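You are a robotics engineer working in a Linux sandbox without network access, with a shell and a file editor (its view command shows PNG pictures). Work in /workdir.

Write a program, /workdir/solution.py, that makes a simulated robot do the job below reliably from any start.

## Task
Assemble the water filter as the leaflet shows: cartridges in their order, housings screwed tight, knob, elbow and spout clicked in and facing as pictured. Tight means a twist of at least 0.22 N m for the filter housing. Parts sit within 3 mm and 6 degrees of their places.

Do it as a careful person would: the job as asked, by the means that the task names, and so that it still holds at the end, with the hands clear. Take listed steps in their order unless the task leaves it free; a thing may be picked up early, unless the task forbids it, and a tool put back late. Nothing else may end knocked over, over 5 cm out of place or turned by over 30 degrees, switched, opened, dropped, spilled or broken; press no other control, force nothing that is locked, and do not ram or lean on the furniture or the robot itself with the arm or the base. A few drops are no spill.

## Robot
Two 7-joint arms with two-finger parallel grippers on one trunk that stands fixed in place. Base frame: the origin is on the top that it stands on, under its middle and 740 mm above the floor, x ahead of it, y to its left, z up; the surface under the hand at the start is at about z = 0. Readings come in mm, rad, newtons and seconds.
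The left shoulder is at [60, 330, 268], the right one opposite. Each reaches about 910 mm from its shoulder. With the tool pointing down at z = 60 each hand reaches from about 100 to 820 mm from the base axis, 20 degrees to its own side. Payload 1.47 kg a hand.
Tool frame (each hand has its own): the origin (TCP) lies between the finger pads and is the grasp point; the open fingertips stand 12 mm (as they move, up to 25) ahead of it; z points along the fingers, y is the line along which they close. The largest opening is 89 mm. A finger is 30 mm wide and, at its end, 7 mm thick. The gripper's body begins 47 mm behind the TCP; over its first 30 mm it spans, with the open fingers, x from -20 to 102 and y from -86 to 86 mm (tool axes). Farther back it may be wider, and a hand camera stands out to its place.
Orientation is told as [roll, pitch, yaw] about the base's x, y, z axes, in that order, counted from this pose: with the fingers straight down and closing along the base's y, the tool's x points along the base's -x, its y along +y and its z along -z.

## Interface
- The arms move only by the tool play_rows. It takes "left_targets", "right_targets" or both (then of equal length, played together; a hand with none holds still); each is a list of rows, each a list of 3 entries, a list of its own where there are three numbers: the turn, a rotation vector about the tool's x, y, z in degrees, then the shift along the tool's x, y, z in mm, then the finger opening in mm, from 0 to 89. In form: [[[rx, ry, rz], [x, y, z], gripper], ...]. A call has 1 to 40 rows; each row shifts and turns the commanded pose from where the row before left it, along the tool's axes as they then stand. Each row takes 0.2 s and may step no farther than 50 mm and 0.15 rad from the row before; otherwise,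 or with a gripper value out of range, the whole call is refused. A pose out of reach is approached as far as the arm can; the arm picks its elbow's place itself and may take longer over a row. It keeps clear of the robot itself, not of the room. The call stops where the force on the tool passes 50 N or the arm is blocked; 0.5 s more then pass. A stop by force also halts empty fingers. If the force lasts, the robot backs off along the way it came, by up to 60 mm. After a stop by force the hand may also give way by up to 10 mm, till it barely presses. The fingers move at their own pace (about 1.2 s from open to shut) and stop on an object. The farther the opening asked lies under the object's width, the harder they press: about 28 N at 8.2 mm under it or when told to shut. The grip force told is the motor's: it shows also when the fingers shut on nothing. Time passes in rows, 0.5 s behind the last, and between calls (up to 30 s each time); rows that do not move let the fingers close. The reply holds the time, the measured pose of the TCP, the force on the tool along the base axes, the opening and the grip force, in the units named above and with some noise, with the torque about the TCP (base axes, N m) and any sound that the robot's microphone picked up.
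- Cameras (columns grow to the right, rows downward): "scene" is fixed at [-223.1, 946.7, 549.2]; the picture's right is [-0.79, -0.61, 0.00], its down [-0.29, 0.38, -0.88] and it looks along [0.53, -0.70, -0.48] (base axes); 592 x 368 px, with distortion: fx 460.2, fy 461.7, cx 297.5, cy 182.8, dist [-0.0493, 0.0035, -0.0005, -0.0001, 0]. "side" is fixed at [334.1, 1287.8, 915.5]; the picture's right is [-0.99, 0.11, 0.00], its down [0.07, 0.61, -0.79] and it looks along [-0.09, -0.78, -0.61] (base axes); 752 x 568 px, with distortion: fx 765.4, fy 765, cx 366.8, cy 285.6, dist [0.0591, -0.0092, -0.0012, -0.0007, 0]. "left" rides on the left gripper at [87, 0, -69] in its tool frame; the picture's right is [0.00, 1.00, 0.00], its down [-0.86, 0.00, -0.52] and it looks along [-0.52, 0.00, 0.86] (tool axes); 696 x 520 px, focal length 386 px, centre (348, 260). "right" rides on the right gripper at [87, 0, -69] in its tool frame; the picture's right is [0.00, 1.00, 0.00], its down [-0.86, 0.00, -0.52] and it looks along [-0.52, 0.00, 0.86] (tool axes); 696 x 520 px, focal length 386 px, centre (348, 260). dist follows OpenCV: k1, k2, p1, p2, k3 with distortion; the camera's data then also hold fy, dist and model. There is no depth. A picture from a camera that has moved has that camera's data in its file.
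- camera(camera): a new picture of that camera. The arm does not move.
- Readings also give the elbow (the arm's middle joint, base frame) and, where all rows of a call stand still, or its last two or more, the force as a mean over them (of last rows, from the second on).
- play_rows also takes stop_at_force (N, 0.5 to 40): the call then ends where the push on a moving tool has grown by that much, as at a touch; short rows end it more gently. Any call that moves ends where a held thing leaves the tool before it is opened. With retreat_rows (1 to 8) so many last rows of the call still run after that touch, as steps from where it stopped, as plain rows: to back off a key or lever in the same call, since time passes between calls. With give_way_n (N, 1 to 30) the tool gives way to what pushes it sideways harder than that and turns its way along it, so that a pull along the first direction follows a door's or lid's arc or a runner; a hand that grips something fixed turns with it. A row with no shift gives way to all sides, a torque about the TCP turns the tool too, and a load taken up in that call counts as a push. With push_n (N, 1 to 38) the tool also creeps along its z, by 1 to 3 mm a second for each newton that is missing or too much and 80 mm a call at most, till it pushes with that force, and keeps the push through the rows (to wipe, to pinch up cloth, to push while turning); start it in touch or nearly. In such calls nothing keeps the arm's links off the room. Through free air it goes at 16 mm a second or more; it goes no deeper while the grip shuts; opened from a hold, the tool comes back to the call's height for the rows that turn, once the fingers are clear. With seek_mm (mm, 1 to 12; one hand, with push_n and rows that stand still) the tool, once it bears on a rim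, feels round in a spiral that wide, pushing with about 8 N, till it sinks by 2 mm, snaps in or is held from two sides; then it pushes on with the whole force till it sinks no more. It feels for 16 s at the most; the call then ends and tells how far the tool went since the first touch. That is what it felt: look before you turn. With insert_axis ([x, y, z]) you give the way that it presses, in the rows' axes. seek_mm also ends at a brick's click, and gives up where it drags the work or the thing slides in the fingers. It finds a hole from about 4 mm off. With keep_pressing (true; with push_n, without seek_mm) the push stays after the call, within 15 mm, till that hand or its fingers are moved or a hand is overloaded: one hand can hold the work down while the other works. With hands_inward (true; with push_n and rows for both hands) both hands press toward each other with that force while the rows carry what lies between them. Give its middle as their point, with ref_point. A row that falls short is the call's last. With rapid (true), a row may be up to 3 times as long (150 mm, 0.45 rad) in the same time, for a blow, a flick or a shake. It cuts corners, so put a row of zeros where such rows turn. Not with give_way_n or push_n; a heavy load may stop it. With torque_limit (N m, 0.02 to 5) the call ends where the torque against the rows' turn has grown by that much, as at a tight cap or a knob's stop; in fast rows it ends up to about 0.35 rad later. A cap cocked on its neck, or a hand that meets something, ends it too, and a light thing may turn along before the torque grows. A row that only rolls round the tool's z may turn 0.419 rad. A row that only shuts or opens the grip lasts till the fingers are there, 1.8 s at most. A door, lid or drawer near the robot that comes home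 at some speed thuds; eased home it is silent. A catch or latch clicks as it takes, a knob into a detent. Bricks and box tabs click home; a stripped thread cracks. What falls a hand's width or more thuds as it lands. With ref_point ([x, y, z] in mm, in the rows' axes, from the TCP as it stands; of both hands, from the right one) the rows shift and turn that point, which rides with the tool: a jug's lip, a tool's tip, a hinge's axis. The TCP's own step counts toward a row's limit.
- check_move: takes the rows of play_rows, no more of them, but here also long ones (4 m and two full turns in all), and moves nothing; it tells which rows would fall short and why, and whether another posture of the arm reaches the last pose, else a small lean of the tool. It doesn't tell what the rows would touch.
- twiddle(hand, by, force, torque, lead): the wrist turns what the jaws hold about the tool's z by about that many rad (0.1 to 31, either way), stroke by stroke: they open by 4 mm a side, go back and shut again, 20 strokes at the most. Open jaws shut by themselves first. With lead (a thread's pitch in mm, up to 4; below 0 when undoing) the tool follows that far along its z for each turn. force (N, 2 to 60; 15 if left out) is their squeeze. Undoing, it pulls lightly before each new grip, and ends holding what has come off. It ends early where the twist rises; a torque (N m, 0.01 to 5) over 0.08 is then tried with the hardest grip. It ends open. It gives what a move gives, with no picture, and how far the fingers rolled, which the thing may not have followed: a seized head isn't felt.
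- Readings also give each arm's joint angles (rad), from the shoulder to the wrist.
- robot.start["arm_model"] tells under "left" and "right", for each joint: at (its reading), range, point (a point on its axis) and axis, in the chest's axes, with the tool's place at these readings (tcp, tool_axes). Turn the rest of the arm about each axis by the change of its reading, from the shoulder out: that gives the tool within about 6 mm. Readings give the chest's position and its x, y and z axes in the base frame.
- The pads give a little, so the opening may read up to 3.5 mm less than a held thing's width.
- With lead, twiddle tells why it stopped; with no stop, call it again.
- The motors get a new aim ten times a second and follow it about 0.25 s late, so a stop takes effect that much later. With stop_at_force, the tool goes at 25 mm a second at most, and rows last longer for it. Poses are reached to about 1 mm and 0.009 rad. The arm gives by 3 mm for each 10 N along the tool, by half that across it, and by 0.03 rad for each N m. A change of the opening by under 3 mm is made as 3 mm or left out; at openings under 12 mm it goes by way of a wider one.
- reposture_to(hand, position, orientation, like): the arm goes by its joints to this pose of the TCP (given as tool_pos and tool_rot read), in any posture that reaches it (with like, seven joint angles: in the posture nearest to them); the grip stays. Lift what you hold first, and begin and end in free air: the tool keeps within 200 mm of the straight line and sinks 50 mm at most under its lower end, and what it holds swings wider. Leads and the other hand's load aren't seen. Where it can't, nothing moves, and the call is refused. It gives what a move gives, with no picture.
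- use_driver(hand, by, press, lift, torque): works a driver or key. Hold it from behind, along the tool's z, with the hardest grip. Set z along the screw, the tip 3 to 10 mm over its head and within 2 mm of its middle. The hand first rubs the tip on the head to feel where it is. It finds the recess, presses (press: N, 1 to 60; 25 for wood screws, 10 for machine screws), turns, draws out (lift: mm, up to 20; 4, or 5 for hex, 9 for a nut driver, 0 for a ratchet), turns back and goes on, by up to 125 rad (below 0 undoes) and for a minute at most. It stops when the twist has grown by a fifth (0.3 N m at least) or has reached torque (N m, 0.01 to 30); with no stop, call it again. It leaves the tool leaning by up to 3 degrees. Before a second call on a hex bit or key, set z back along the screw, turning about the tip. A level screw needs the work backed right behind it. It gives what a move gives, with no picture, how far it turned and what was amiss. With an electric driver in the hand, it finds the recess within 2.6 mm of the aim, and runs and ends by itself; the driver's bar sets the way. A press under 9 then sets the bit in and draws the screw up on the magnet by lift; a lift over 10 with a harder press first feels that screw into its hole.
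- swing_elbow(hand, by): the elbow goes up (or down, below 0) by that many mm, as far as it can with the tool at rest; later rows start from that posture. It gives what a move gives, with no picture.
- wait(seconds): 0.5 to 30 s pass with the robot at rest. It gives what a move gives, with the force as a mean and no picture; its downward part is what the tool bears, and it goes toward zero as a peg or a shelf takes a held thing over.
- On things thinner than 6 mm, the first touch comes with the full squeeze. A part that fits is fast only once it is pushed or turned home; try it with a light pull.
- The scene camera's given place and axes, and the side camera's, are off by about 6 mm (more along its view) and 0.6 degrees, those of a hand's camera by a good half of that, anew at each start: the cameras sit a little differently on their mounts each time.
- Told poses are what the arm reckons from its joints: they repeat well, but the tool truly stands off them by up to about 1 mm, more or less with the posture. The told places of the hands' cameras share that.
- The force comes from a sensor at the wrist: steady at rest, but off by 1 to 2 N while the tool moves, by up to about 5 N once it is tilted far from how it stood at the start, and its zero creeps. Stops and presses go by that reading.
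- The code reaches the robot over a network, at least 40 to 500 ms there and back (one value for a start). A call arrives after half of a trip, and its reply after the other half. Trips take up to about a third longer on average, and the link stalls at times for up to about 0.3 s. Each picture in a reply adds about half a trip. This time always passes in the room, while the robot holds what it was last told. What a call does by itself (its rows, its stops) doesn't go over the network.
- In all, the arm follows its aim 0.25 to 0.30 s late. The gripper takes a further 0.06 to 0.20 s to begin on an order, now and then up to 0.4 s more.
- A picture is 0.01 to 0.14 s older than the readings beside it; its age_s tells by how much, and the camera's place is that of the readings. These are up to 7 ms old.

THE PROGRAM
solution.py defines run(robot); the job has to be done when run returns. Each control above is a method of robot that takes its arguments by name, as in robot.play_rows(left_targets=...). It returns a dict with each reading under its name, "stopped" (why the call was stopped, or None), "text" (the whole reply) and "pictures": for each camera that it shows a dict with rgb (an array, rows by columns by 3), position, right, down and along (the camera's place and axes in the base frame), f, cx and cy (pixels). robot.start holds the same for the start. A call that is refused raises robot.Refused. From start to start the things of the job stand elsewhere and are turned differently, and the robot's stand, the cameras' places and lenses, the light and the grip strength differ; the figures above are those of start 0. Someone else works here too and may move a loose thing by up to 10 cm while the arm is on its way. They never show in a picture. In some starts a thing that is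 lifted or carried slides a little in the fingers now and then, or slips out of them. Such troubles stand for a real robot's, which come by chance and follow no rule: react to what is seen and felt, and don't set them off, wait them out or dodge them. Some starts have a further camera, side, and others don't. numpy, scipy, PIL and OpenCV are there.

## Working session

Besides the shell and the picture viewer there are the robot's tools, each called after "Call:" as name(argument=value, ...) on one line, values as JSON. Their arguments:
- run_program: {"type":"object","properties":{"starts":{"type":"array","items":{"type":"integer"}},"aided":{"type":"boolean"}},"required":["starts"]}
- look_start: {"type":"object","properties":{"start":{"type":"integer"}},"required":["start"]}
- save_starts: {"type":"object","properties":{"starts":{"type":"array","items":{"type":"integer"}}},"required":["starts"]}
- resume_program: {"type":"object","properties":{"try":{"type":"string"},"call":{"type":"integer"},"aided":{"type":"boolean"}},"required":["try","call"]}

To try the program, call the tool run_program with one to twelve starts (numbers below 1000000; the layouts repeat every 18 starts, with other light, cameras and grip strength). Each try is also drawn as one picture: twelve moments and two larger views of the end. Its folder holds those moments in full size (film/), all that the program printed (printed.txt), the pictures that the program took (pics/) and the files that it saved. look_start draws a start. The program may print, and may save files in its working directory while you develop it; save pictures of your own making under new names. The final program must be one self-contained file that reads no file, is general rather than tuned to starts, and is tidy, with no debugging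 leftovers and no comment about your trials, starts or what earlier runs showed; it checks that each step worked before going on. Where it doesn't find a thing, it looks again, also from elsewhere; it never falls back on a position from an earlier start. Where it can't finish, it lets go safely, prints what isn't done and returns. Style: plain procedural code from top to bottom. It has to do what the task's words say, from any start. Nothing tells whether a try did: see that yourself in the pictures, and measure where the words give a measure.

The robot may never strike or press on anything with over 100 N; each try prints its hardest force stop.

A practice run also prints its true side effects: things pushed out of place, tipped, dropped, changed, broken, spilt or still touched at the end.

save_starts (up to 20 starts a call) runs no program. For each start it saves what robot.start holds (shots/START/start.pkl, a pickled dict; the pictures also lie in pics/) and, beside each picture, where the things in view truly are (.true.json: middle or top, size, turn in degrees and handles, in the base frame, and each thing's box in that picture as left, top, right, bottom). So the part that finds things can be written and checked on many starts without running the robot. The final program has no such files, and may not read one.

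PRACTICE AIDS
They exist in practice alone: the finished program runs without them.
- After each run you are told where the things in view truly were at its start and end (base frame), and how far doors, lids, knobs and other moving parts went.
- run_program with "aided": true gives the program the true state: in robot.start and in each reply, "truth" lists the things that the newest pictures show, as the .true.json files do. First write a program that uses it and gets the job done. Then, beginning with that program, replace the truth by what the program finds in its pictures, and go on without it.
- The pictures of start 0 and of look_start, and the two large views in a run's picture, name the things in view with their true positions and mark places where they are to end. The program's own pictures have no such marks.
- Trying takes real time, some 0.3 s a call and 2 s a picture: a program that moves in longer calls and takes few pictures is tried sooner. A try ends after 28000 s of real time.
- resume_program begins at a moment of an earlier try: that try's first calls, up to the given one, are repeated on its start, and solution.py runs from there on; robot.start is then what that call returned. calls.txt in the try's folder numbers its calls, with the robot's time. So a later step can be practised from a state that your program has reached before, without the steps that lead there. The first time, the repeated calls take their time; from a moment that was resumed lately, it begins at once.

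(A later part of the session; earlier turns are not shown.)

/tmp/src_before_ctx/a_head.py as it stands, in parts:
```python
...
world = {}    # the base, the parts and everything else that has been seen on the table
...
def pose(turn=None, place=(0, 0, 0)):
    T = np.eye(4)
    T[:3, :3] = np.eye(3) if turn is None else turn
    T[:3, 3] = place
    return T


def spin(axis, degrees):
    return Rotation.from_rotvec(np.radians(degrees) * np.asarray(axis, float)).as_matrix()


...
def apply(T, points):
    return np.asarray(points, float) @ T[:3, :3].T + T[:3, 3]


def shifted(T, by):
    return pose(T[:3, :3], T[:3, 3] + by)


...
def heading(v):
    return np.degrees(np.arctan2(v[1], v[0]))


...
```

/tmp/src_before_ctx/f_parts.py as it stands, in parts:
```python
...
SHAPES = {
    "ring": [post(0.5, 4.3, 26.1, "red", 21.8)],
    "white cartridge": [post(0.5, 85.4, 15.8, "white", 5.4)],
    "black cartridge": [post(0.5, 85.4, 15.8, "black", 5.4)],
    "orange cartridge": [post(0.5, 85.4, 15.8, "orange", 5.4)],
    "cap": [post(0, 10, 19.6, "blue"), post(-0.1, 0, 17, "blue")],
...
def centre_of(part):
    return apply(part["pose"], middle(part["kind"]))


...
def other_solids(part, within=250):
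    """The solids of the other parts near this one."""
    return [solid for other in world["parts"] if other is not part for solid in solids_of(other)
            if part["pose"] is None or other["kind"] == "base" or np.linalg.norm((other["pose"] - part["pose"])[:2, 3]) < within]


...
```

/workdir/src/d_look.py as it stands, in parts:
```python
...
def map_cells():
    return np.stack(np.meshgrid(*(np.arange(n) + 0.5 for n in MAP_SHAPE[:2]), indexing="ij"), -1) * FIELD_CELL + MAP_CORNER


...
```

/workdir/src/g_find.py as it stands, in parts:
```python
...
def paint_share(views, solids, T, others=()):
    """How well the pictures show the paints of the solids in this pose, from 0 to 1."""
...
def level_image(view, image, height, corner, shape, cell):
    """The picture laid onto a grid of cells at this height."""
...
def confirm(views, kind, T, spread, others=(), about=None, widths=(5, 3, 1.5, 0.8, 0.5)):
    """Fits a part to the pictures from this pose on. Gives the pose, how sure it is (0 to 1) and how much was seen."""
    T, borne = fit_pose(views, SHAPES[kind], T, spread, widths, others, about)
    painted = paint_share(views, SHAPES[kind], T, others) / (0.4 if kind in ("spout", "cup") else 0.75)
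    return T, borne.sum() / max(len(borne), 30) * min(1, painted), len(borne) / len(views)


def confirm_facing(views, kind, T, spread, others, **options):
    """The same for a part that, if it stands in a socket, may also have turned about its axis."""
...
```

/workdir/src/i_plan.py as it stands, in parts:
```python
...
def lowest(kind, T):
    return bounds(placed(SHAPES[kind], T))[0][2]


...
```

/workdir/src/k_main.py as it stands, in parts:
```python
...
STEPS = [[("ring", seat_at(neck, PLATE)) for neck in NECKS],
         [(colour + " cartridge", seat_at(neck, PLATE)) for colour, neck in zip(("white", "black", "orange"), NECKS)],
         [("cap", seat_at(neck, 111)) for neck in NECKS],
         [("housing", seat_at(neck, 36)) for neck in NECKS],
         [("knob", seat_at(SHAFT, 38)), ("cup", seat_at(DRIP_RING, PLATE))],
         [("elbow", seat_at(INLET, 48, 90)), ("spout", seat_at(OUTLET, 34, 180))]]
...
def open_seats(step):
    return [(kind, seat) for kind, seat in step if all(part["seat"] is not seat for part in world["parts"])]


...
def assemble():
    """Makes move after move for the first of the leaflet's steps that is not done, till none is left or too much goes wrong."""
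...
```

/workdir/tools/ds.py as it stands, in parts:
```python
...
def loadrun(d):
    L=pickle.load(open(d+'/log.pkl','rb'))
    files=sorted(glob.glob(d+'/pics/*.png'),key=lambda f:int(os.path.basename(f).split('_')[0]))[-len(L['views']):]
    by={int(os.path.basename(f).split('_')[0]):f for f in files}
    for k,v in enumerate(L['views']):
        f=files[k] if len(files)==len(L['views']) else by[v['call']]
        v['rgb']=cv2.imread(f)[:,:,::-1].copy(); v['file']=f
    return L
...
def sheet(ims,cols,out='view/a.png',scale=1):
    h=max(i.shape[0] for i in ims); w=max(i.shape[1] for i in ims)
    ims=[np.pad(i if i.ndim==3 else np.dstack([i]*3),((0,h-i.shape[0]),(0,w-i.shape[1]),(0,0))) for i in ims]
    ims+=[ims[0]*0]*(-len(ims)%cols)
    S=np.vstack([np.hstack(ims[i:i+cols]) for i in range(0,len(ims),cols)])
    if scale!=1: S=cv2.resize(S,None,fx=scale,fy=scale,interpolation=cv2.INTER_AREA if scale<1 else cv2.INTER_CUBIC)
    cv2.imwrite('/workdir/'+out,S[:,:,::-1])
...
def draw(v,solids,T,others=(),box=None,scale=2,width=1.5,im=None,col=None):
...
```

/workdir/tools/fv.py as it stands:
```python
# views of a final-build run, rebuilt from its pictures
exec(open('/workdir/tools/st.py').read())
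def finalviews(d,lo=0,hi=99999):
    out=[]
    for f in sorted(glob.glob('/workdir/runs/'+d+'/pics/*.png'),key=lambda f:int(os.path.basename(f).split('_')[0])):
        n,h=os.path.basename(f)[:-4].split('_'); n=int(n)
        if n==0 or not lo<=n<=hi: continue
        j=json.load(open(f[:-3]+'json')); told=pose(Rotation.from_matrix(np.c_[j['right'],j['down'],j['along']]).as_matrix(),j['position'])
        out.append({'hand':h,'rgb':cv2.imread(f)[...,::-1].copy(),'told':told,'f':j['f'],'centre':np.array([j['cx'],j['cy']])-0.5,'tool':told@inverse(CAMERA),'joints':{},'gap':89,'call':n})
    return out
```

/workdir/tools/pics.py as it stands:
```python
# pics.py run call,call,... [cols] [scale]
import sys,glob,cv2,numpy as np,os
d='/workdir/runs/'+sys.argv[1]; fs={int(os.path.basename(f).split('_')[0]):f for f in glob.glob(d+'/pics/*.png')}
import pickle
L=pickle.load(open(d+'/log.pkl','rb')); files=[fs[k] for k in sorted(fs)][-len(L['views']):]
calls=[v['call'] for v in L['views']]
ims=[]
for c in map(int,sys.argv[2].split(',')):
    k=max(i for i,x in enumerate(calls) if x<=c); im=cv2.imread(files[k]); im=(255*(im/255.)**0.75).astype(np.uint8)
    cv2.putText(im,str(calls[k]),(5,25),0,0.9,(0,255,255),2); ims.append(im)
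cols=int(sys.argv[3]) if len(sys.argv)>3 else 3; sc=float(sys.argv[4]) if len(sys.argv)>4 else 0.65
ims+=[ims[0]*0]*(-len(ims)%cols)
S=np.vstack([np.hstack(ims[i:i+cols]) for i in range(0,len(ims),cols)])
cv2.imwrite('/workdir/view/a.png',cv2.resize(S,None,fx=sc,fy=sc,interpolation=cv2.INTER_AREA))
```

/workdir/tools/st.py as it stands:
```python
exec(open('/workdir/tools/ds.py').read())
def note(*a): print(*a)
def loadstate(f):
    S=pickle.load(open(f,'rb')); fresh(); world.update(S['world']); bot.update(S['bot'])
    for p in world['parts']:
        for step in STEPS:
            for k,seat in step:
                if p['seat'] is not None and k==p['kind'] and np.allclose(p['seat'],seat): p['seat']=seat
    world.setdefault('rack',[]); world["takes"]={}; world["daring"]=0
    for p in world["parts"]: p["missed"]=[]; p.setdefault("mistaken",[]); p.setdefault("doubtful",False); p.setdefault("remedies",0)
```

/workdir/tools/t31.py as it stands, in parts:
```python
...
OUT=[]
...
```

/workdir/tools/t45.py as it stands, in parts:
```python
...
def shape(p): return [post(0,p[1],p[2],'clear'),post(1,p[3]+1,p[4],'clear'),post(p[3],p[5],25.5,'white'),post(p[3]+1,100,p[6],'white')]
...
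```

```bash
cd /workdir; for s in 140 141 142 143 145 146 148 154; do echo "=== $s"; grep -v '^ *$' runs/039_start$s/printed.txt | awk '/DROP/{p=1} p' | grep -v "seated?\|felt\|aim \|in hand\|grip \|put down" | cut -c1-150 | head -24; done; grep -h "on top\|pull" runs/039*/printed.txt; tail -8 runs/039_start142/printed.txt | cut -c1-200
```

```text
=== 140
#294 t507 DROP spout
the spout slipped out of the right hand
#329 t555 spotted spout 0.57 [292.9 -354.5 21.0] 0.22 [324.1 -554.6 42.9] 0.17 [565.4 -511.1 8.6] 0.14 [575.3 -122.8 10.1]
#345 t586 look_again spout 4 0.58 [0.4 -0.0 -1.5] 0.29
#345 t586 look_again spout 4 0.57 [0.0 -0.0 -0.5] 0.03
#383 t641 look_again spout 4 0.59 [0.1 -0.1 0.2] 0.11
#383 t641 look_again spout 4 0.59 [-0.0 0.0 -0.0] 0.01
#383 t641 == MOVE housing right table 3.67 lean 16>15 [379.5 -233.0 26.4] -> [147.6 -100.6 26.3]
#386 t655 look_again housing 1 0.66 [-0.4 0.1 0.2] 0.35
#402 t686 == MOVE housing right table 4.16 lean 14>15 [242.7 -239.3 26.1] -> [92.2 -466.0 26.3]
#405 t700 look_again housing 1 0.43 [0.3 0.1 -0.2] 0.76
#421 t732 == MOVE cup right table 1.28 lean 15>15 [475.0 -183.9 10.1] -> [452.2 -276.0 -0.3]
#426 t746 look_again cup 1 0.79 [-0.5 0.7 0.2] 0.31
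no hand can get at the spout
#443 t785 == MOVE spout right socket 22.26 lean 22>75 [293.4 -354.5 19.2] -> [330.5 -143.9 35.0]
#448 t795 look_again spout 1 0.58 [0.3 -0.5 -1.6] 0.70
there is no room round the spout
no hand can get at the spout
#452 t807 == MOVE spout right socket 20.23 lean 7>90 [293.8 -355.0 17.6] -> [330.5 -143.9 35.0]
#455 t818 look_again spout 1 0.61 [0.7 0.1 -0.0] 3.24
the base is not where it was
no hand can get at the spout
#505 t898 == MOVE spout right socket 15.36 lean 11>75 [295.0 -356.6 10.5] -> [330.6 -143.9 35.1]
#509 t913 look_again spout 1 0.52 [-0.4 0.6 0.1] 1.75
=== 141
#153 t266 DROP spout
the spout slipped out of the left hand
#187 t317 spotted spout 0.53 [321.8 106.3 13.0] 0.11 [574.3 206.4 11.1]
#199 t348 look_again spout 4 0.55 [-0.3 -0.3 0.5] 0.09
#199 t348 look_again spout 4 0.54 [-0.2 -0.0 0.2] 0.12
#199 t348 == MOVE spout left socket 9.51 lean 17>75 [321.2 106.0 13.7] -> [319.8 195.7 35.4]
#202 t354 look_again spout 1 0.55 [-0.8 0.4 -0.1] 0.09
the base is not where it was
#239 t420 == MOVE spout left socket 10.07 lean 16>75 [323.4 105.9 22.2] -> [319.7 195.9 35.3]
#242 t428 look_again spout 1 0.44 [0.3 2.2 -0.0] 2.58
the spout has moved
#244 t433 == MOVE spout right socket 13.40 lean 30>60 [322.9 112.4 24.5] -> [319.7 195.9 35.3]
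#249 t446 look_again spout 1 0.47 [-0.3 -1.5 0.1] 2.52
the spout has moved
#251 t456 == MOVE spout left socket 13.40 lean 9>75 [455.9 -38.0 67.5] -> [319.7 195.9 35.3]
#256 t467 look_again spout 1 0.00 [-0.8 -1.3 0.2] 1.65
the spout is not where it was
#291 t526 spotted spout 0.57 [323.0 108.0 14.9] 0.13 [571.9 -252.4 7.4] 0.10 [571.9 -148.9 8.0] 0.08 [540.5 -208.5 108.0]
#304 t560 look_again spout 4 0.56 [-0.3 -0.0 -1.0] 1.54
#304 t560 look_again spout 4 0.55 [0.0 -0.1 -0.6] 0.16
#304 t560 == MOVE spout right socket 16.40 lean 35>60 [322.7 107.9 13.2] -> [319.9 195.9 35.3]
#308 t570 look_again spout 1 0.66 [0.1 0.4 -2.2] 1.44
#328 t606   pushed [0.6 0.7 4.3] False
#332 t613   pushed [1.9 0.9 4.0] False
=== 142
=== 143
#237 t454 DROP spout
the spout slipped out of the right hand
#276 t520 spotted spout 0.64 [338.8 -212.4 14.6] 0.24 [661.4 -408.2 62.2] 0.23 [559.2 -402.5 109.0] 0.22 [616.4 -373.5 75.4]
#290 t556 look_again spout 4 0.65 [-0.5 0.7 -0.2] 1.25
#290 t556 look_again spout 4 0.63 [0.1 -0.0 0.1] 0.22
#333 t620 look_again spout 4 0.69 [0.1 0.2 0.4] 0.42
#333 t620 look_again spout 4 0.69 [0.0 -0.0 0.0] 0.01
#333 t620 == MOVE black cartridge right table 0.52 lean 15>15 [407.6 11.6 43.1] -> [512.2 -164.6 -0.5]
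#337 t634 look_again black cartridge 1 0.96 [0.6 0.7 -0.0] 0.37
#354 t670 == MOVE housing right table 4.10 lean 0>0 [307.6 -100.8 25.9] -> [148.9 -129.6 26.3]
#357 t682 look_again housing 1 0.01 [0.2 -1.5 0.0] 0.24
the housing has moved
#359 t686 == MOVE cup left table 1.78 lean 0>0 [424.9 -83.8 10.7] -> [512.2 495.4 -0.3]
#365 t702 look_again cup 1 0.93 [0.2 0.4 0.1] 0.29
the left arm was stopped: stopped (left hand): the held thing left the tool; the commanded pose is now the measured one
the cup slipped out of the left hand
#395 t747 spotted cup 0.73 [464.5 -101.6 7.7] 0.20 [463.3 -257.2 23.6] 0.17 [389.4 -259.4 53.4] 0.17 [341.3 -6.1 41.2]
#395 t747 == MOVE cap left table 1.62 lean 15>15 [433.7 98.8 4.9] -> [532.3 475.5 0.1]
#398 t759 look_again cap 1 0.95 [-0.1 0.6 0.0] 0.17
#415 t794 == MOVE housing left table 2.71 lean 1>0 [279.7 -81.9 25.8] -> [124.0 -97.5 26.3]
#420 t808 look_again housing 1 0.75 [0.5 -0.2 -0.1] 0.29
no hand can get at the spout
no hand can get at the spout
#439 t860 == MOVE spout left socket 16.77 lean 22>60 [338.7 -211.5 15.0] -> [330.6 7.4 35.3]
=== 145
#176 t288 DROP spout
the spout slipped out of the left hand
#211 t340 spotted spout 0.64 [321.7 -194.4 11.5] 0.59 [340.8 -140.2 9.1] 0.26 [571.9 -307.3 7.7] 0.24 [513.1 -296.1 8.6]
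#229 t385 look_again spout 4 0.55 [-0.5 -0.2 -0.6] 0.15
#229 t385 look_again spout 4 0.55 [-0.0 -0.0 -0.2] 0.02
#271 t446 look_again spout 4 0.50 [0.2 0.1 -0.1] 0.16
#271 t446 look_again spout 4 0.50 [-0.0 -0.0 -0.0] 0.06
#271 t446 == MOVE spout right socket 10.81 lean 29>60 [321.4 -194.5 10.6] -> [336.9 21.4 35.1]
#274 t466 look_again spout 1 0.49 [0.3 -0.1 -0.0] 0.26
#293 t505   pushed [0.7 0.5 2.5] False
#298 t513   pushed [2.6 -0.3 2.4] False
#302 t519 == MOVE spout left seat 1.49 lean 0>0 [321.8 -3.6 112.6] -> [336.9 21.8 35.2]
#306 t526 look_again spout 1 0.72 [-0.2 -1.3 0.0] 0.25
the fingers met something on their way to the spout
#323 t551 look_again spout 4 0.61 [-0.1 0.9 0.1] 0.28
#323 t551 look_again spout 4 0.61 [-0.1 0.1 0.1] 0.12
#323 t551 == MOVE spout left seat 4.35 lean 0>0 [321.5 -3.8 112.9] -> [336.9 21.8 35.2]
#326 t555 look_again spout 1 0.63 [0.1 0.2 0.0] 0.29
the fingers met something on their way to the spout
#343 t581 look_again spout 4 0.62 [-0.5 0.1 0.1] 0.11
#343 t581 look_again spout 4 0.61 [-0.0 -0.0 0.1] 0.01
#343 t581 == MOVE spout left seat 6.66 lean 15>15 [321.1 -3.5 113.0] -> [336.9 21.8 35.2]
#346 t587 look_again spout 1 0.73 [19.5 -4.8 -0.1] 0.05
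the spout has moved
=== 146
#130 t226 DROP spout
the spout slipped out of the right hand
#164 t274 spotted spout 0.62 [305.8 -304.9 13.5] 0.23 [565.2 -458.2 9.5] 0.21 [574.8 -65.9 10.7] 0.18 [511.6 -449.5 9.5]
#179 t315 look_again spout 4 0.66 [0.2 -0.2 -0.3] 0.11
#179 t315 look_again spout 4 0.65 [-0.0 -0.0 -0.0] 0.02
#179 t315 look_again elbow 4 0.69 [0.8 -1.2 0.4] 5.33
#223 t375 look_again elbow 4 0.72 [0.4 -0.4 0.6] 1.00
#223 t375 look_again elbow 4 0.74 [-0.0 -0.1 0.4] 0.14
#223 t375 look_again spout 4 0.62 [0.2 0.1 0.1] 0.34
#223 t375 == MOVE cap left table 3.46 lean 30>30 [133.8 239.8 5.0] -> [93.8 140.6 0.1]
#227 t392 look_again cap 1 0.95 [-0.5 -0.2 -0.1] 0.10
#242 t423 == MOVE housing right table 3.30 lean 0>0 [480.2 -217.9 26.3] -> [523.8 -279.4 26.3]
#247 t442 look_again housing 1 0.76 [0.8 2.0 -0.3] 0.41
no hand can get at the elbow
no hand can get at the elbow
no hand can get at the elbow
#266 t499 == MOVE elbow left socket 16.99 lean 15>75 [390.5 -337.5 9.9] -> [271.6 203.4 50.7]
#273 t521 look_again elbow 1 0.83 [0.0 -0.2 0.0] 0.25
the fingers met something on their way to the elbow
#298 t558 look_again elbow 4 0.74 [0.0 0.2 0.2] 0.05
#298 t558 look_again elbow 4 0.74 [-0.0 -0.1 0.1] 0.05
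#298 t558 look_again spout 4 0.61 [-0.1 0.4 0.1] 0.46
#298 t558 == MOVE elbow left socket 22.90 lean 15>75 [390.5 -337.6 10.2] -> [271.6 203.4 50.7]
#304 t570 look_again elbow 1 0.88 [0.9 0.2 -0.0] 1.80
=== 148
#206 t364 DROP spout
the spout slipped out of the right hand
#243 t417 spotted spout 0.57 [238.0 -466.3 34.3] 0.17 [522.6 -606.7 9.8] 0.15 [190.3 -640.3 16.4] 0.10 [537.3 -649.7 86.8]
#257 t447 look_again spout 4 0.56 [-0.0 0.6 0.7] 0.30
#257 t447 look_again spout 4 0.56 [0.0 0.0 0.0] 0.04
#293 t494 look_again spout 4 0.58 [0.3 -0.1 -0.1] 0.55
#293 t494 look_again spout 4 0.58 [0.0 0.0 0.0] 0.03
#293 t494 == MOVE cap right table 2.54 lean 15>15 [261.4 -332.6 4.8] -> [530.9 -419.9 0.1]
#296 t505 look_again cap 1 0.87 [0.2 -0.3 0.1] 0.11
no hand can get at the spout
#313 t543 == MOVE spout right socket 22.48 lean 12>90 [238.3 -465.8 34.9] -> [299.9 -209.8 35.4]
#316 t550 look_again spout 1 0.61 [-0.5 0.6 -0.8] 2.12
there is no room round the spout
no hand can get at the spout
#316 t550 == MOVE spout right socket 21.40 lean 10>90 [237.8 -465.2 34.1] -> [299.9 -209.8 35.4]
#318 t558 look_again spout 1 0.64 [0.0 -0.2 -0.5] 0.59
the base is not where it was
#352 t613 == MOVE spout right socket 23.88 lean 10>90 [238.9 -465.3 33.8] -> [299.9 -209.8 35.2]
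#355 t622 look_again spout 1 0.64 [-0.2 0.0 -0.1] 0.96
the base is not where it was
#392 t683 == MOVE spout right socket 24.91 lean 10>90 [238.2 -464.8 34.1] -> [300.4 -210.0 35.2]
#395 t696 look_again spout 1 0.56 [1.1 0.1 0.9] 2.96
the fingers met something on their way to the spout
Not in place: spout
=== 154
#208 t406 DROP spout
the spout slipped out of the right hand
#246 t470 spotted spout 0.60 [331.6 -148.8 12.5] 0.47 [353.4 -94.0 10.9] 0.20 [674.5 -470.2 78.3] 0.19 [575.9 -357.0 8.3]
#258 t507 look_again spout 4 0.67 [-0.0 0.6 -0.1] 0.19
#258 t507 look_again spout 4 0.66 [0.0 0.0 -0.0] 0.03
#258 t507 == MOVE spout right socket 9.23 lean 44>45 [331.6 -148.2 12.5] -> [343.5 30.1 35.1]
#261 t515 look_again spout 1 0.60 [-1.6 0.9 0.1] 1.02
#279 t554   pushed [0.3 0.6 3.9] False
#284 t563   pushed [0.2 2.8 3.9] False
#289 t572   pushed [1.2 0.2 3.8] False
#294 t580   pushed [-0.5 2.7 3.8] False
#299 t589   pushed [1.0 1.9 3.7] False
#304 t598   pushed [0.3 0.9 3.8] False
#309 t606   pushed [1.5 0.7 3.9] False
#314 t615   pushed [-0.5 3.4 3.8] False
#319 t624   pushed [1.0 2.1 3.9] False
#324 t632   pushed [0.2 -0.0 3.7] False
#329 t641   pushed [1.9 0.3 3.8] False
#334 t650   pushed [0.3 3.2 3.8] False
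#339 t658   pushed [1.3 -0.5 3.7] False
#344 t667   pushed [-1.0 1.4 4.1] False
#349 t676   pushed [1.5 1.3 3.6] False
#354 t686   pushed [-2.1 2.0 4.0] False
#359 t694   pushed [1.3 2.0 3.8] False
#158 t264   pull False
#168 t284   on top [1.9 0.4 0.5] [-5.6 9.7 27.6] False
#112 t199   pull True
#199 t375   pull False
#209 t397   on top [-0.2 1.8 -3.2] [-4.3 -11.5 27.2] True
#107 t173   pull True
#102 t172   pull False
#112 t193   on top [0.6 -2.0 -1.4] [-7.2 8.5 27.7] True
#102 t173   pull False
#112 t193   on top [-0.0 1.2 -1.4] [-7.5 -9.7 27.5] True
#106 t192   pull False
#116 t214   on top [0.4 -0.4 -2.1] [-5.7 -14.8 28.1] True
#508 t973   pull False
#259 t657 look_again elbow 1 0.78 [0.4 -0.1 -0.0] 0.16
#263 t668 grip elbow 34.50 [-0.2 0.2 0.2]
the right arm has no clear way with the elbow
#269 t690 in hand elbow 0.61 0.63 [0.1 0.3 -0.5] [-0.3 -0.1 0.0]
#272 t702 put down elbow [0.2 0.5 -0.3]
Not in place: elbow, spout
#277 t712 END
                                                                                                                                                                                                        
```

```bash
cd /workdir && for s in 141 145 140; do echo == $s; grep -B9 -A5 "  pull" runs/039_start$s/printed.txt | head -16 | cut -c1-140; done; echo; grep -A22 "^#271 t446 == MOVE" runs/039_start145/printed.txt | cut -c1-150; echo; grep -v "seated?" runs/039_start142/printed.txt | grep -A40 "MOVE elbow" | grep -v "look_again\|grip\|in hand\|put down" | head -30 | cut -c1-150; echo;  tail -22 runs/039_start143/printed.txt | grep -v '^ *$' | cut -c1-150; python tools/pics.py 039_start145 306,326,346,290 2 0.8
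```

```text
== 141
== 145
#92 t151 aim knob [0.5 0.3 0.5] [0.1 0.1 -0.3]
#95 t156 in hand knob 0.86 0.86 [-0.2 0.1 0.1] [-0.0 0.2 -0.0]
#95 t156 aim knob [0.7 -0.1 0.8] [0.3 -0.1 -0.1]
#99 t161   felt 0 [0.0 0.0 0.0] [0.3 -0.3 6.9]
#100 t164   pushed [-0.0 -0.3 -0.9] False
#101 t166   press 14 [-0.4 0.2 0.1] [0.0 0.0 4.5] False
#102 t167   press 17 [-0.5 0.4 0.1] [-1.0 -0.8 5.3] False
#103 t168   press 20 [-0.5 0.7 0.3] [-0.6 -1.2 5.2] False
#104 t170   press 24 [-0.7 0.6 0.3] [1.5 -0.8 4.7] False
#107 t173   pull True
#114 t181 seated? knob 1 0.79 [-0.2 0.5 0.8] 0.13 0.00
#114 t181 == MOVE elbow left socket 13.89 lean 15>75 [148.7 7.2 8.4] -> [274.1 312.0 50.1]
#117 t186 look_again elbow 1 0.79 [0.1 0.8 0.0] 0.96
#121 t195 grip elbow 34.40 [-0.0 -0.3 0.7]
#126 t205 in hand elbow 0.59 0.59 [-0.3 0.4 0.3] [-0.0 0.3 -0.0]
== 140
#142 t242 in hand knob 0.94 0.95 [0.7 0.5 -0.1] [-0.0 0.2 -0.1]
#142 t242 aim knob [1.0 0.1 0.1] [1.6 1.4 0.1]
#145 t246 in hand knob 0.93 0.93 [0.3 0.1 -0.1] [0.1 0.0 -0.0]
#145 t246 aim knob [1.1 0.2 0.3] [1.8 1.7 0.4]
#151 t255   felt 0 [0.0 0.0 0.0] [0.1 -0.4 -0.5]
#152 t256   press 14 [0.0 -0.1 -0.1] [-1.5 0.5 2.6] False
#153 t257   press 17 [0.0 -0.2 -0.1] [-1.7 0.5 2.8] False
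#154 t259   press 20 [0.0 -0.3 -0.1] [-1.6 0.4 2.8] False
#155 t260   press 24 [0.0 -0.3 -0.1] [-1.6 0.7 2.9] False
#158 t264   pull False
#168 t284   on top [1.9 0.4 0.5] [-5.6 9.7 27.6] False
the knob does not come fast
#171 t289 == MOVE knob left seat 5.03 lean 0>0 [255.5 -28.9 50.2] -> [255.5 -28.9 39.8]
#174 t293 look_again knob 1 0.54 [-0.2 -0.3 -0.1] 0.15
#178 t302 grip knob 25.50 [0.3 0.1 -0.3]

#271 t446 == MOVE spout right socket 10.81 lean 29>60 [321.4 -194.5 10.6] -> [336.9 21.4 35.1]
#274 t466 look_again spout 1 0.49 [0.3 -0.1 -0.0] 0.26
#278 t482 grip spout 10.00 [0.2 -0.1 0.9]
#283 t490 in hand spout 0.56 0.56 [-0.6 -0.0 0.1] [-0.0 1.1 0.4]
#283 t490 aim spout [0.0 0.4 0.0] [0.3 -0.0 -0.7]
#286 t495 in hand spout 0.61 0.61 [-0.2 -0.1 0.4] [-0.0 0.3 0.2]
#286 t495 aim spout [0.0 0.4 0.1] [0.1 -0.2 -1.1]
#292 t502   felt 0 [0.0 0.0 0.0] [0.3 0.2 14.3]
#293 t505   pushed [0.7 0.5 2.5] False
#297 t510   felt 1 [1.5 0.0 0.0] [2.0 0.1 2.8]
#298 t513   pushed [2.6 -0.3 2.4] False
#302 t519 == MOVE spout left seat 1.49 lean 0>0 [321.8 -3.6 112.6] -> [336.9 21.8 35.2]
#306 t526 look_again spout 1 0.72 [-0.2 -1.3 0.0] 0.25
the fingers met something on their way to the spout
#323 t551 look_again spout 4 0.61 [-0.1 0.9 0.1] 0.28
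#323 t551 look_again spout 4 0.61 [-0.1 0.1 0.1] 0.12
#323 t551 == MOVE spout left seat 4.35 lean 0>0 [321.5 -3.8 112.9] -> [336.9 21.8 35.2]
#326 t555 look_again spout 1 0.63 [0.1 0.2 0.0] 0.29
the fingers met something on their way to the spout
#343 t581 look_again spout 4 0.62 [-0.5 0.1 0.1] 0.11
#343 t581 look_again spout 4 0.61 [-0.0 -0.0 0.1] 0.01
#343 t581 == MOVE spout left seat 6.66 lean 15>15 [321.1 -3.5 113.0] -> [336.9 21.8 35.2]
#346 t587 look_again spout 1 0.73 [19.5 -4.8 -0.1] 0.05

#110 t246 == MOVE elbow right table 37.02 lean 15>15 [94.4 -232.0 8.8] -> [83.9 -172.3 8.4]
#136 t314 == MOVE elbow right socket 20.52 lean 15>75 [94.3 -176.9 8.7] -> [230.3 145.8 49.9]
the right arm has no clear way with the elbow
#156 t372 == MOVE elbow right socket 22.91 lean 15>75 [94.5 -176.7 8.9] -> [230.3 145.8 49.9]
the right arm has no clear way with the elbow
#176 t429 == MOVE elbow right socket 23.75 lean 15>75 [93.8 -177.1 8.0] -> [230.3 145.8 49.9]
the right arm has no clear way with the elbow
#196 t486 == MOVE elbow right socket 25.47 lean 15>75 [94.0 -176.7 8.4] -> [230.3 145.8 49.9]
the right arm has no clear way with the elbow
#216 t541 == MOVE elbow right socket 26.90 lean 15>75 [95.3 -177.2 8.6] -> [230.3 145.8 49.9]
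the right arm has no clear way with the elbow
#236 t597 == MOVE elbow right socket 29.61 lean 15>75 [95.1 -177.5 8.5] -> [230.3 145.8 49.9]
the right arm has no clear way with the elbow
#256 t653 == MOVE elbow right socket 34.75 lean 15>75 [93.9 -176.3 8.8] -> [230.3 145.8 49.9]
the right arm has no clear way with the elbow
Not in place: elbow, spout
#277 t712 END
                                                                                                                                                      

#431 t836 put down housing [-0.1 -0.2 -0.9]
no hand can get at the spout
no hand can get at the spout
#439 t860 == MOVE spout left socket 16.77 lean 22>60 [338.7 -211.5 15.0] -> [330.6 7.4 35.3]
#442 t865 look_again spout 1 0.89 [0.2 -0.6 -0.1] 2.40
#446 t874 grip spout 10.00 [-0.6 0.0 0.5]
#452 t884 in hand spout 0.67 0.67 [-0.2 -0.0 -0.1] [-0.2 0.1 0.2]
the base is not where it was
#458 t892 in hand spout 0.64 0.64 [0.2 0.1 0.1] [0.6 -0.7 -0.5]
#461 t902 put down spout [0.4 -0.5 1.9]
#479 t932 seated? elbow 4 0.77 [0.8 0.2 0.1] 0.53 -3.47
#479 t932 seated? knob 4 0.55 [-0.3 0.2 1.4] 0.08 0.01
#479 t932 == MOVE spout left socket 16.30 lean 8>75 [339.2 -212.1 17.0] -> [330.5 7.3 35.3]
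#482 t940 look_again spout 1 0.68 [0.6 -0.4 0.9] 0.84
#486 t950 grip spout 10.00 [-0.5 0.0 -0.5]
#493 t959 in hand spout 0.36 0.65 [1.0 -0.4 -6.9] [0.1 -1.5 -0.6]
the base is not where it was
#499 t968 in hand spout 0.65 0.73 [-0.6 0.3 -1.8] [-0.1 0.9 -0.9]
#502 t978 put down spout [0.8 -0.1 -2.6]
Not in place: spout
#508 t988 END
```

View /workdir/view/a.png

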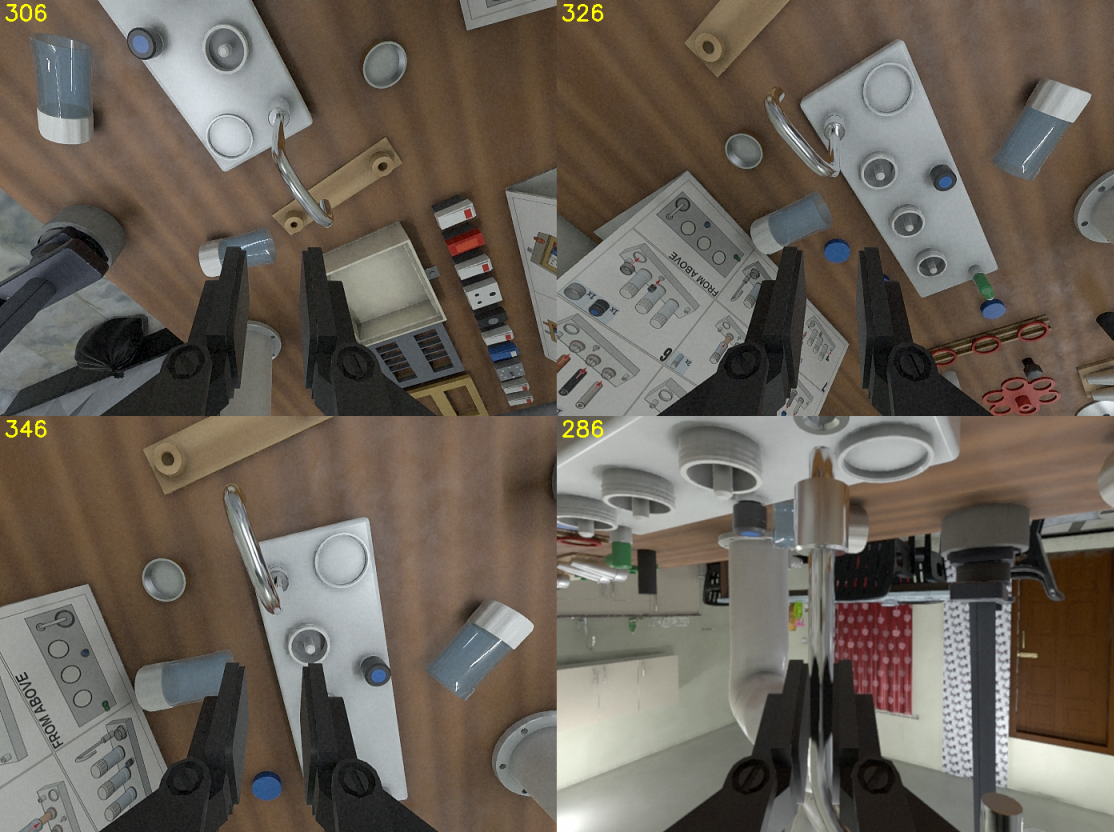

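```bash
cd /workdir && cat > /tmp/a.py <<'EOF'
exec(open('/workdir/tools/fv.py').read())
d='/workdir/runs/039_start145'; L=loadrun(d); loadstate(d+'/state_323.pkl')
p=[p for p in world['parts'] if p['kind']=='spout'][0]
for a,b in ((303,306),(307,323),(324,326),(327,343),(344,346)):
    V=[v for v in L['views'] if a<=v['call']<=b]; t=[t for v in V for t in v['truth'] if t['name']=='filter spout'][0]
    print(a,t['centre'],t['yaw'],t['tilt'])
    for sp,about in (([3,3,.5,.7,.7,5],None),([3,3,.5,3,3,5],None),([1,1,1,3,3,5],pose(None,p['pose'][:3,3]))):
        T,s,n=confirm_facing(V,'spout',p['pose'],sp,other_solids(p),about=about); print('   %.2f'%s,int(n),T[:3,3],T[:3,2],heading(T[:3,0]).round(),apply(T,[8,0,138]))
ims=[]
for r,st,c in (('143',439,452),('143',479,493),('141',199,212),('148',316,328),('140',452,465)):
    d='/workdir/runs/039_start'+r; L=loadrun(d); loadstate(d+'/state_%d.pkl'%st)
    v=[v for v in L['views'] if v['call']>st][1]; base=world['base']
    T,s,n=confirm([v],'base',base['pose'],[1.5, 1.5, 0.25, 0.03, 0.03, 0.3],other_solids(base),widths=(3, 2, 1.2, 0.8, 0.5)); print(r,v['call'],'%.2f'%s,n,paint_share([v],SHAPES['base'],T,other_solids(base)))
    ims.append(draw(v,SHAPES['base'],base['pose'],scale=1))
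sheet(ims,3,scale=0.62)
EOF
python /tmp/a.py
```

```text
303 [340.0, -9.0, 113.0] 6.0 0
   0.72 152 [336.63  20.55  35.39] [-0.  0.  1.] -120.0 [332.26  13.94 173.39]
   0.72 149 [336.58  20.21  35.21] [-0.    0.01  1.  ] -120.0 [332.44  14.41 173.26]
   0.69 153 [336.99  21.14  35.46] [-0.01 -0.01  1.  ] -120.0 [331.28  12.51 173.31]
307 [340.0, -8.0, 113.0] 6.0 0
   0.61 150 [336.61  21.6   35.52] [ 0. -0.  1.] -121.0 [332.77  14.43 173.51]
   0.60 150 [336.6   21.62  35.53] [ 0. -0.  1.] -121.0 [332.76  14.4  173.52]
   0.61 150 [336.62  21.58  35.56] [ 0. -0.  1.] -121.0 [332.74  14.41 173.55]
324 [340.0, -8.0, 113.0] 6.0 0
   0.63 89 [336.6   21.87  35.45] [ 0.01 -0.    1.  ] -122.0 [333.23  14.39 173.44]
   0.62 90 [336.54  22.04  35.51] [ 0.01 -0.01  1.  ] -122.0 [333.12  14.25 173.48]
   0.68 92 [336.45  21.67  35.42] [0.01 0.01 1.  ] -121.0 [333.97  15.69 173.5 ]
327 [340.0, -9.0, 113.0] 6.0 0
   0.62 148 [336.74  21.68  35.55] [ 0. -0.  1.] -122.0 [332.75  14.41 173.53]
   0.62 148 [336.76  21.71  35.55] [ 0. -0.  1.] -122.0 [332.74  14.38 173.53]
   0.62 148 [336.65  21.6   35.68] [ 0. -0.  1.] -122.0 [332.81  14.46 173.68]
344 [340.0, -9.0, 113.0] 6.0 0
   0.73 132 [337.03  21.16  35.42] [ 0. -0.  1.] -83.0 [338.37  12.86 173.39]
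   0.73 132 [336.99  21.21  35.43] [ 0. -0.  1.] -83.0 [338.38  12.85 173.4 ]
   0.74 131 [336.84  21.4   35.33] [ 0. -0.  1.] -83.0 [338.42  12.81 173.29]
143 452 0.00 0.0 0.0
143 493 0.00 0.0 0.0
141 212 0.04 12.0 0.16666666666666666
148 327 0.00 0.0 0.0
140 471 0.00 0.0 0.0
```

View /workdir/view/a.png

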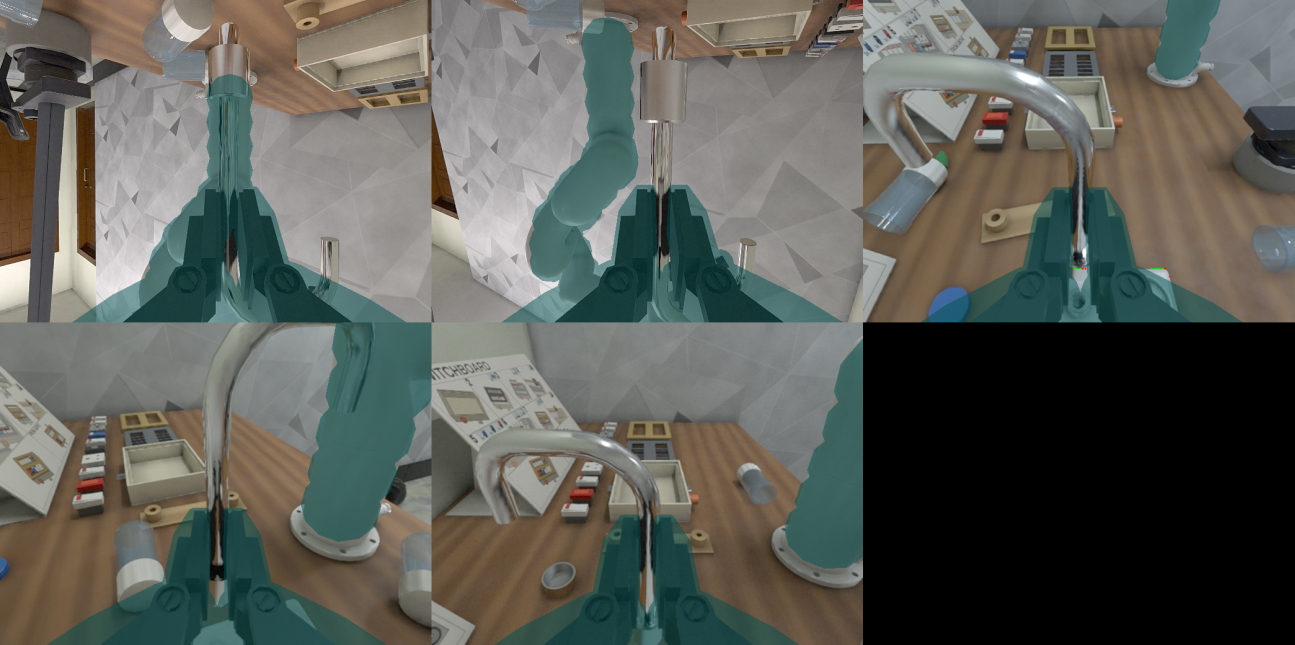

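```bash
cd /workdir && cat > /tmp/a.py <<'EOF'
exec(open('/workdir/tools/fv.py').read())
import re
def scan(V,T,others,sp):
    f=confirm(V,'spout',T,sp,others); R=[(confirm(V,'spout',T@pose(spin(Z,y)),sp,others),y) for y in range(12,360,12)]
    R=[(r,y) for r,y in R if r[0][:3,0]@f[0][:3,0]<0.97]
    b,y=max(R,key=lambda o:(o[0][1]-.25)*np.sqrt(min(o[0][2],f[2]+10))); return '%.2f/%d other %.2f/%d @%d'%(f[1],f[2],b[1],b[2],y)
for d in sorted(glob.glob('/workdir/runs/036_*'))[:8]:
    L=loadrun(d); m=re.findall(r'#(\d+) t\d+ == MOVE spout',open(d+'/printed.txt').read())
    if not m: continue
    st=int(m[-1]); loadstate(d+'/state_%d.pkl'%st); p=[p for p in world['parts'] if p['kind']=='spout'][0]; V=[v for v in L['views'] if v['call']>st]
    T=world['base']['pose']@STEPS[5][1][1]
    print(d[-8:],scan(V[:1],p['pose'],other_solids(p),[3,3,.5,.7,.7,5]),'| seated',scan(V[3:4],T,other_solids(p),[1,1,2,2,2,4]),'| 4:',scan(V[-4:],T,other_solids(p),[1,1,2,2,2,4]),flush=True)
d='/workdir/runs/039_start145'; L=loadrun(d); loadstate(d+'/state_323.pkl'); p=[p for p in world['parts'] if p['kind']=='spout'][0]
for a,b in ((303,306),(307,323),(324,326)): print('wrong',scan([v for v in L['views'] if a<=v['call']<=b],p['pose'],other_solids(p),[3,3,.5,.7,.7,5]))
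EOF
python /tmp/a.py &
cat > tools/t54.py <<'EOF'
# t54.py run:state ...: all else fitted, plan the spout from where it lies
import sys; A=sys.argv[1:]; sys.argv[1:]=['lib']
exec(open('/workdir/tools/t50.py').read())
def setup(a):
    r,st=a.split(':'); loadstate('/workdir/runs/%s/state_%s.pkl'%(r,st)); world['in doubt']=False; world['first views']=[]
    for kind,seat in open_seats(chain(*STEPS)):
        if kind!='spout':
            q=[q for q in world['parts'] if q['kind']==kind and q['seat'] is None][0]; q['seat']=seat; q['pose']=world['base']['pose']@seat
    p=[p for p in world['parts'] if p['kind']=='spout'][0]; p['remedies']=0; p['doubtful']=False
    return p
MOST_TROUBLES=4
_co=carry_out
def carry_out(part,seat,plan):
    _co(part,seat,plan)
    if plan['end']=='table' and abs(part['pose'][2,1])<0.99 and part['kind']=='spout':
        T=part['pose']; R=Rotation.align_vectors([np.sign(T[2,1])*Z],[T[:3,1]])[0].as_matrix(); c=centre_of(part)
        T=pose(R,c)@pose(None,-c)@T; part['pose']=shifted(T,-lowest('spout',T)*Z)
for a in A:
    if a[0]=='-': continue
    p=setup(a); OUT.clear(); t=time.time(); u=p['pose'][2,:3].copy(); c=centre_of(p)
    import io,contextlib
    with contextlib.redirect_stdout(io.StringIO()): assemble()
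    print(a,c.round(),u,'OK' if p['seat'] is not None else 'FAIL','daring',world['daring'],OUT,'%.0fs'%(time.time()-t),flush=True)
EOF
python tools/t54.py 039_start140:443 039_start141:199 039_start143:439 039_start145:271 039_start146:298 039_start148:313 039_start154:258; wait
```

```text
start102 0.50/96 other 0.55/166 @36 | seated 0.68/85 other 0.53/139 @12 | 4: 0.57/137 other 0.53/130 @72
start103 0.80/160 other 0.52/174 @276 | seated 0.64/156 other 0.56/115 @192 | 4: 0.54/122 other 0.47/123 @156
039_start140:443 [ 293. -355.   19.] [-0.02  0.99 -0.13] OK daring 3 ['LOOKROUND', 'LOOK', 'spout*S r 22>75 c22', 'spout l 0>0 c2'] 18s
039_start141:199 [321. 106.  14.] [-0.07  1.   -0.03] OK daring 0 ['spout*S l 32>60 c9', 'spout l 0>0 c0'] 1s
start104 0.87/156 other 0.65/170 @60 | seated 0.80/144 other 0.66/163 @288 | 4: 0.69/79 other 0.63/56 @84
start106 0.69/160 other 0.53/172 @36 | seated 0.60/157 other 0.50/167 @72 | 4: 0.54/95 other 0.50/95 @24
start107 0.85/161 other 0.63/166 @336 | seated 0.80/153 other 0.64/156 @216 | 4: 0.57/127 other 0.48/117 @72
039_start143:439 [ 339. -212.   15.] [-0.27  0.95  0.14] OK daring 6 ['LOOKROUND', 'LOOK', 'spout*S r 22>60 c12', 'spout l 0>0 c2'] 21s
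039_start145:271 [ 321. -195.   11.] [-0.02  1.    0.02] OK daring 0 ['spout*S l 29>60 c9', 'spout l 0>0 c0'] 1s
_start90 0.84/88 other 0.61/151 @48 | seated 0.90/86 other 0.62/152 @264 | 4: 0.54/150 other 0.53/128 @132
_start92 0.74/159 other 0.56/175 @108 | seated 0.83/149 other 0.63/166 @288 | 4: 0.65/92 other 0.60/85 @84
wrong 0.72/152 other 0.79/154 @36
wrong 0.61/150 other 0.69/154 @36
wrong 0.63/89 other 0.72/158 @36
039_start146:298 [ 306. -305.   13.] [ 0.09 -1.   -0.01] OK daring 9 ['LOOKROUND', 'LOOK', 'spout*T r 30>30 c24', 'spout*S r 60>30 c9', 'spout l 0>0 c3'] 42s
039_start148:313 [ 238. -466.   35.] [-0.22 -0.96  0.18] OK daring 9 ['LOOKROUND', 'LOOK', 'spout*S r 20>60 c13', 'spout r 15>15 c3'] 27s
039_start154:258 [ 332. -148.   12.] [0.03 1.   0.02] OK daring 0 ['spout*S r 29>60 c6', 'spout l 0>0 c1'] 1s
```

```bash
cd /workdir && cat > /tmp/a.py <<'EOF'
import sys; sys.argv[1:]=['-x']
exec(open('/workdir/tools/t54.py').read())
ims=[]
for a in ('039_start140:443','039_start143:439','039_start146:298','039_start148:313'):
    p=setup(a); c=centre_of(p); L=loadrun('/workdir/runs/'+a.split(':')[0]); V=[v for v in L['views'] if v['call']<=int(a.split(':')[1]) and v['told'][2,2]<-0.95 and v['call']>130]
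    v=min(V,key=lambda v:np.linalg.norm(v['told'][:2,3]-c[:2])); k=1.6; n=600
    corner=c[:2]-n/2/k
    im=gam(np.dstack([level_image(v,np.ascontiguousarray(v['rgb'][...,i]),15,corner,(n,n),1/k) for i in range(3)])).copy()
    cells=map_cells(); H=world['heights']
    for i in range(0,H.shape[0],2):
        for j in range(0,H.shape[1],2):
            u=(cells[i,j]-corner)*k; h=H[i:i+2,j:j+2].max()
            if 0<u[0]<n and 0<u[1]<n and h>0: cv2.putText(im,'%d'%h,(int(u[1])-4,int(u[0])+10),0,0.33,(255,255,0) if h<50 else (0,255,255),1)
    ims.append(im)
sheet(ims,2)
EOF
python /tmp/a.py
```

```text
(no output)
```

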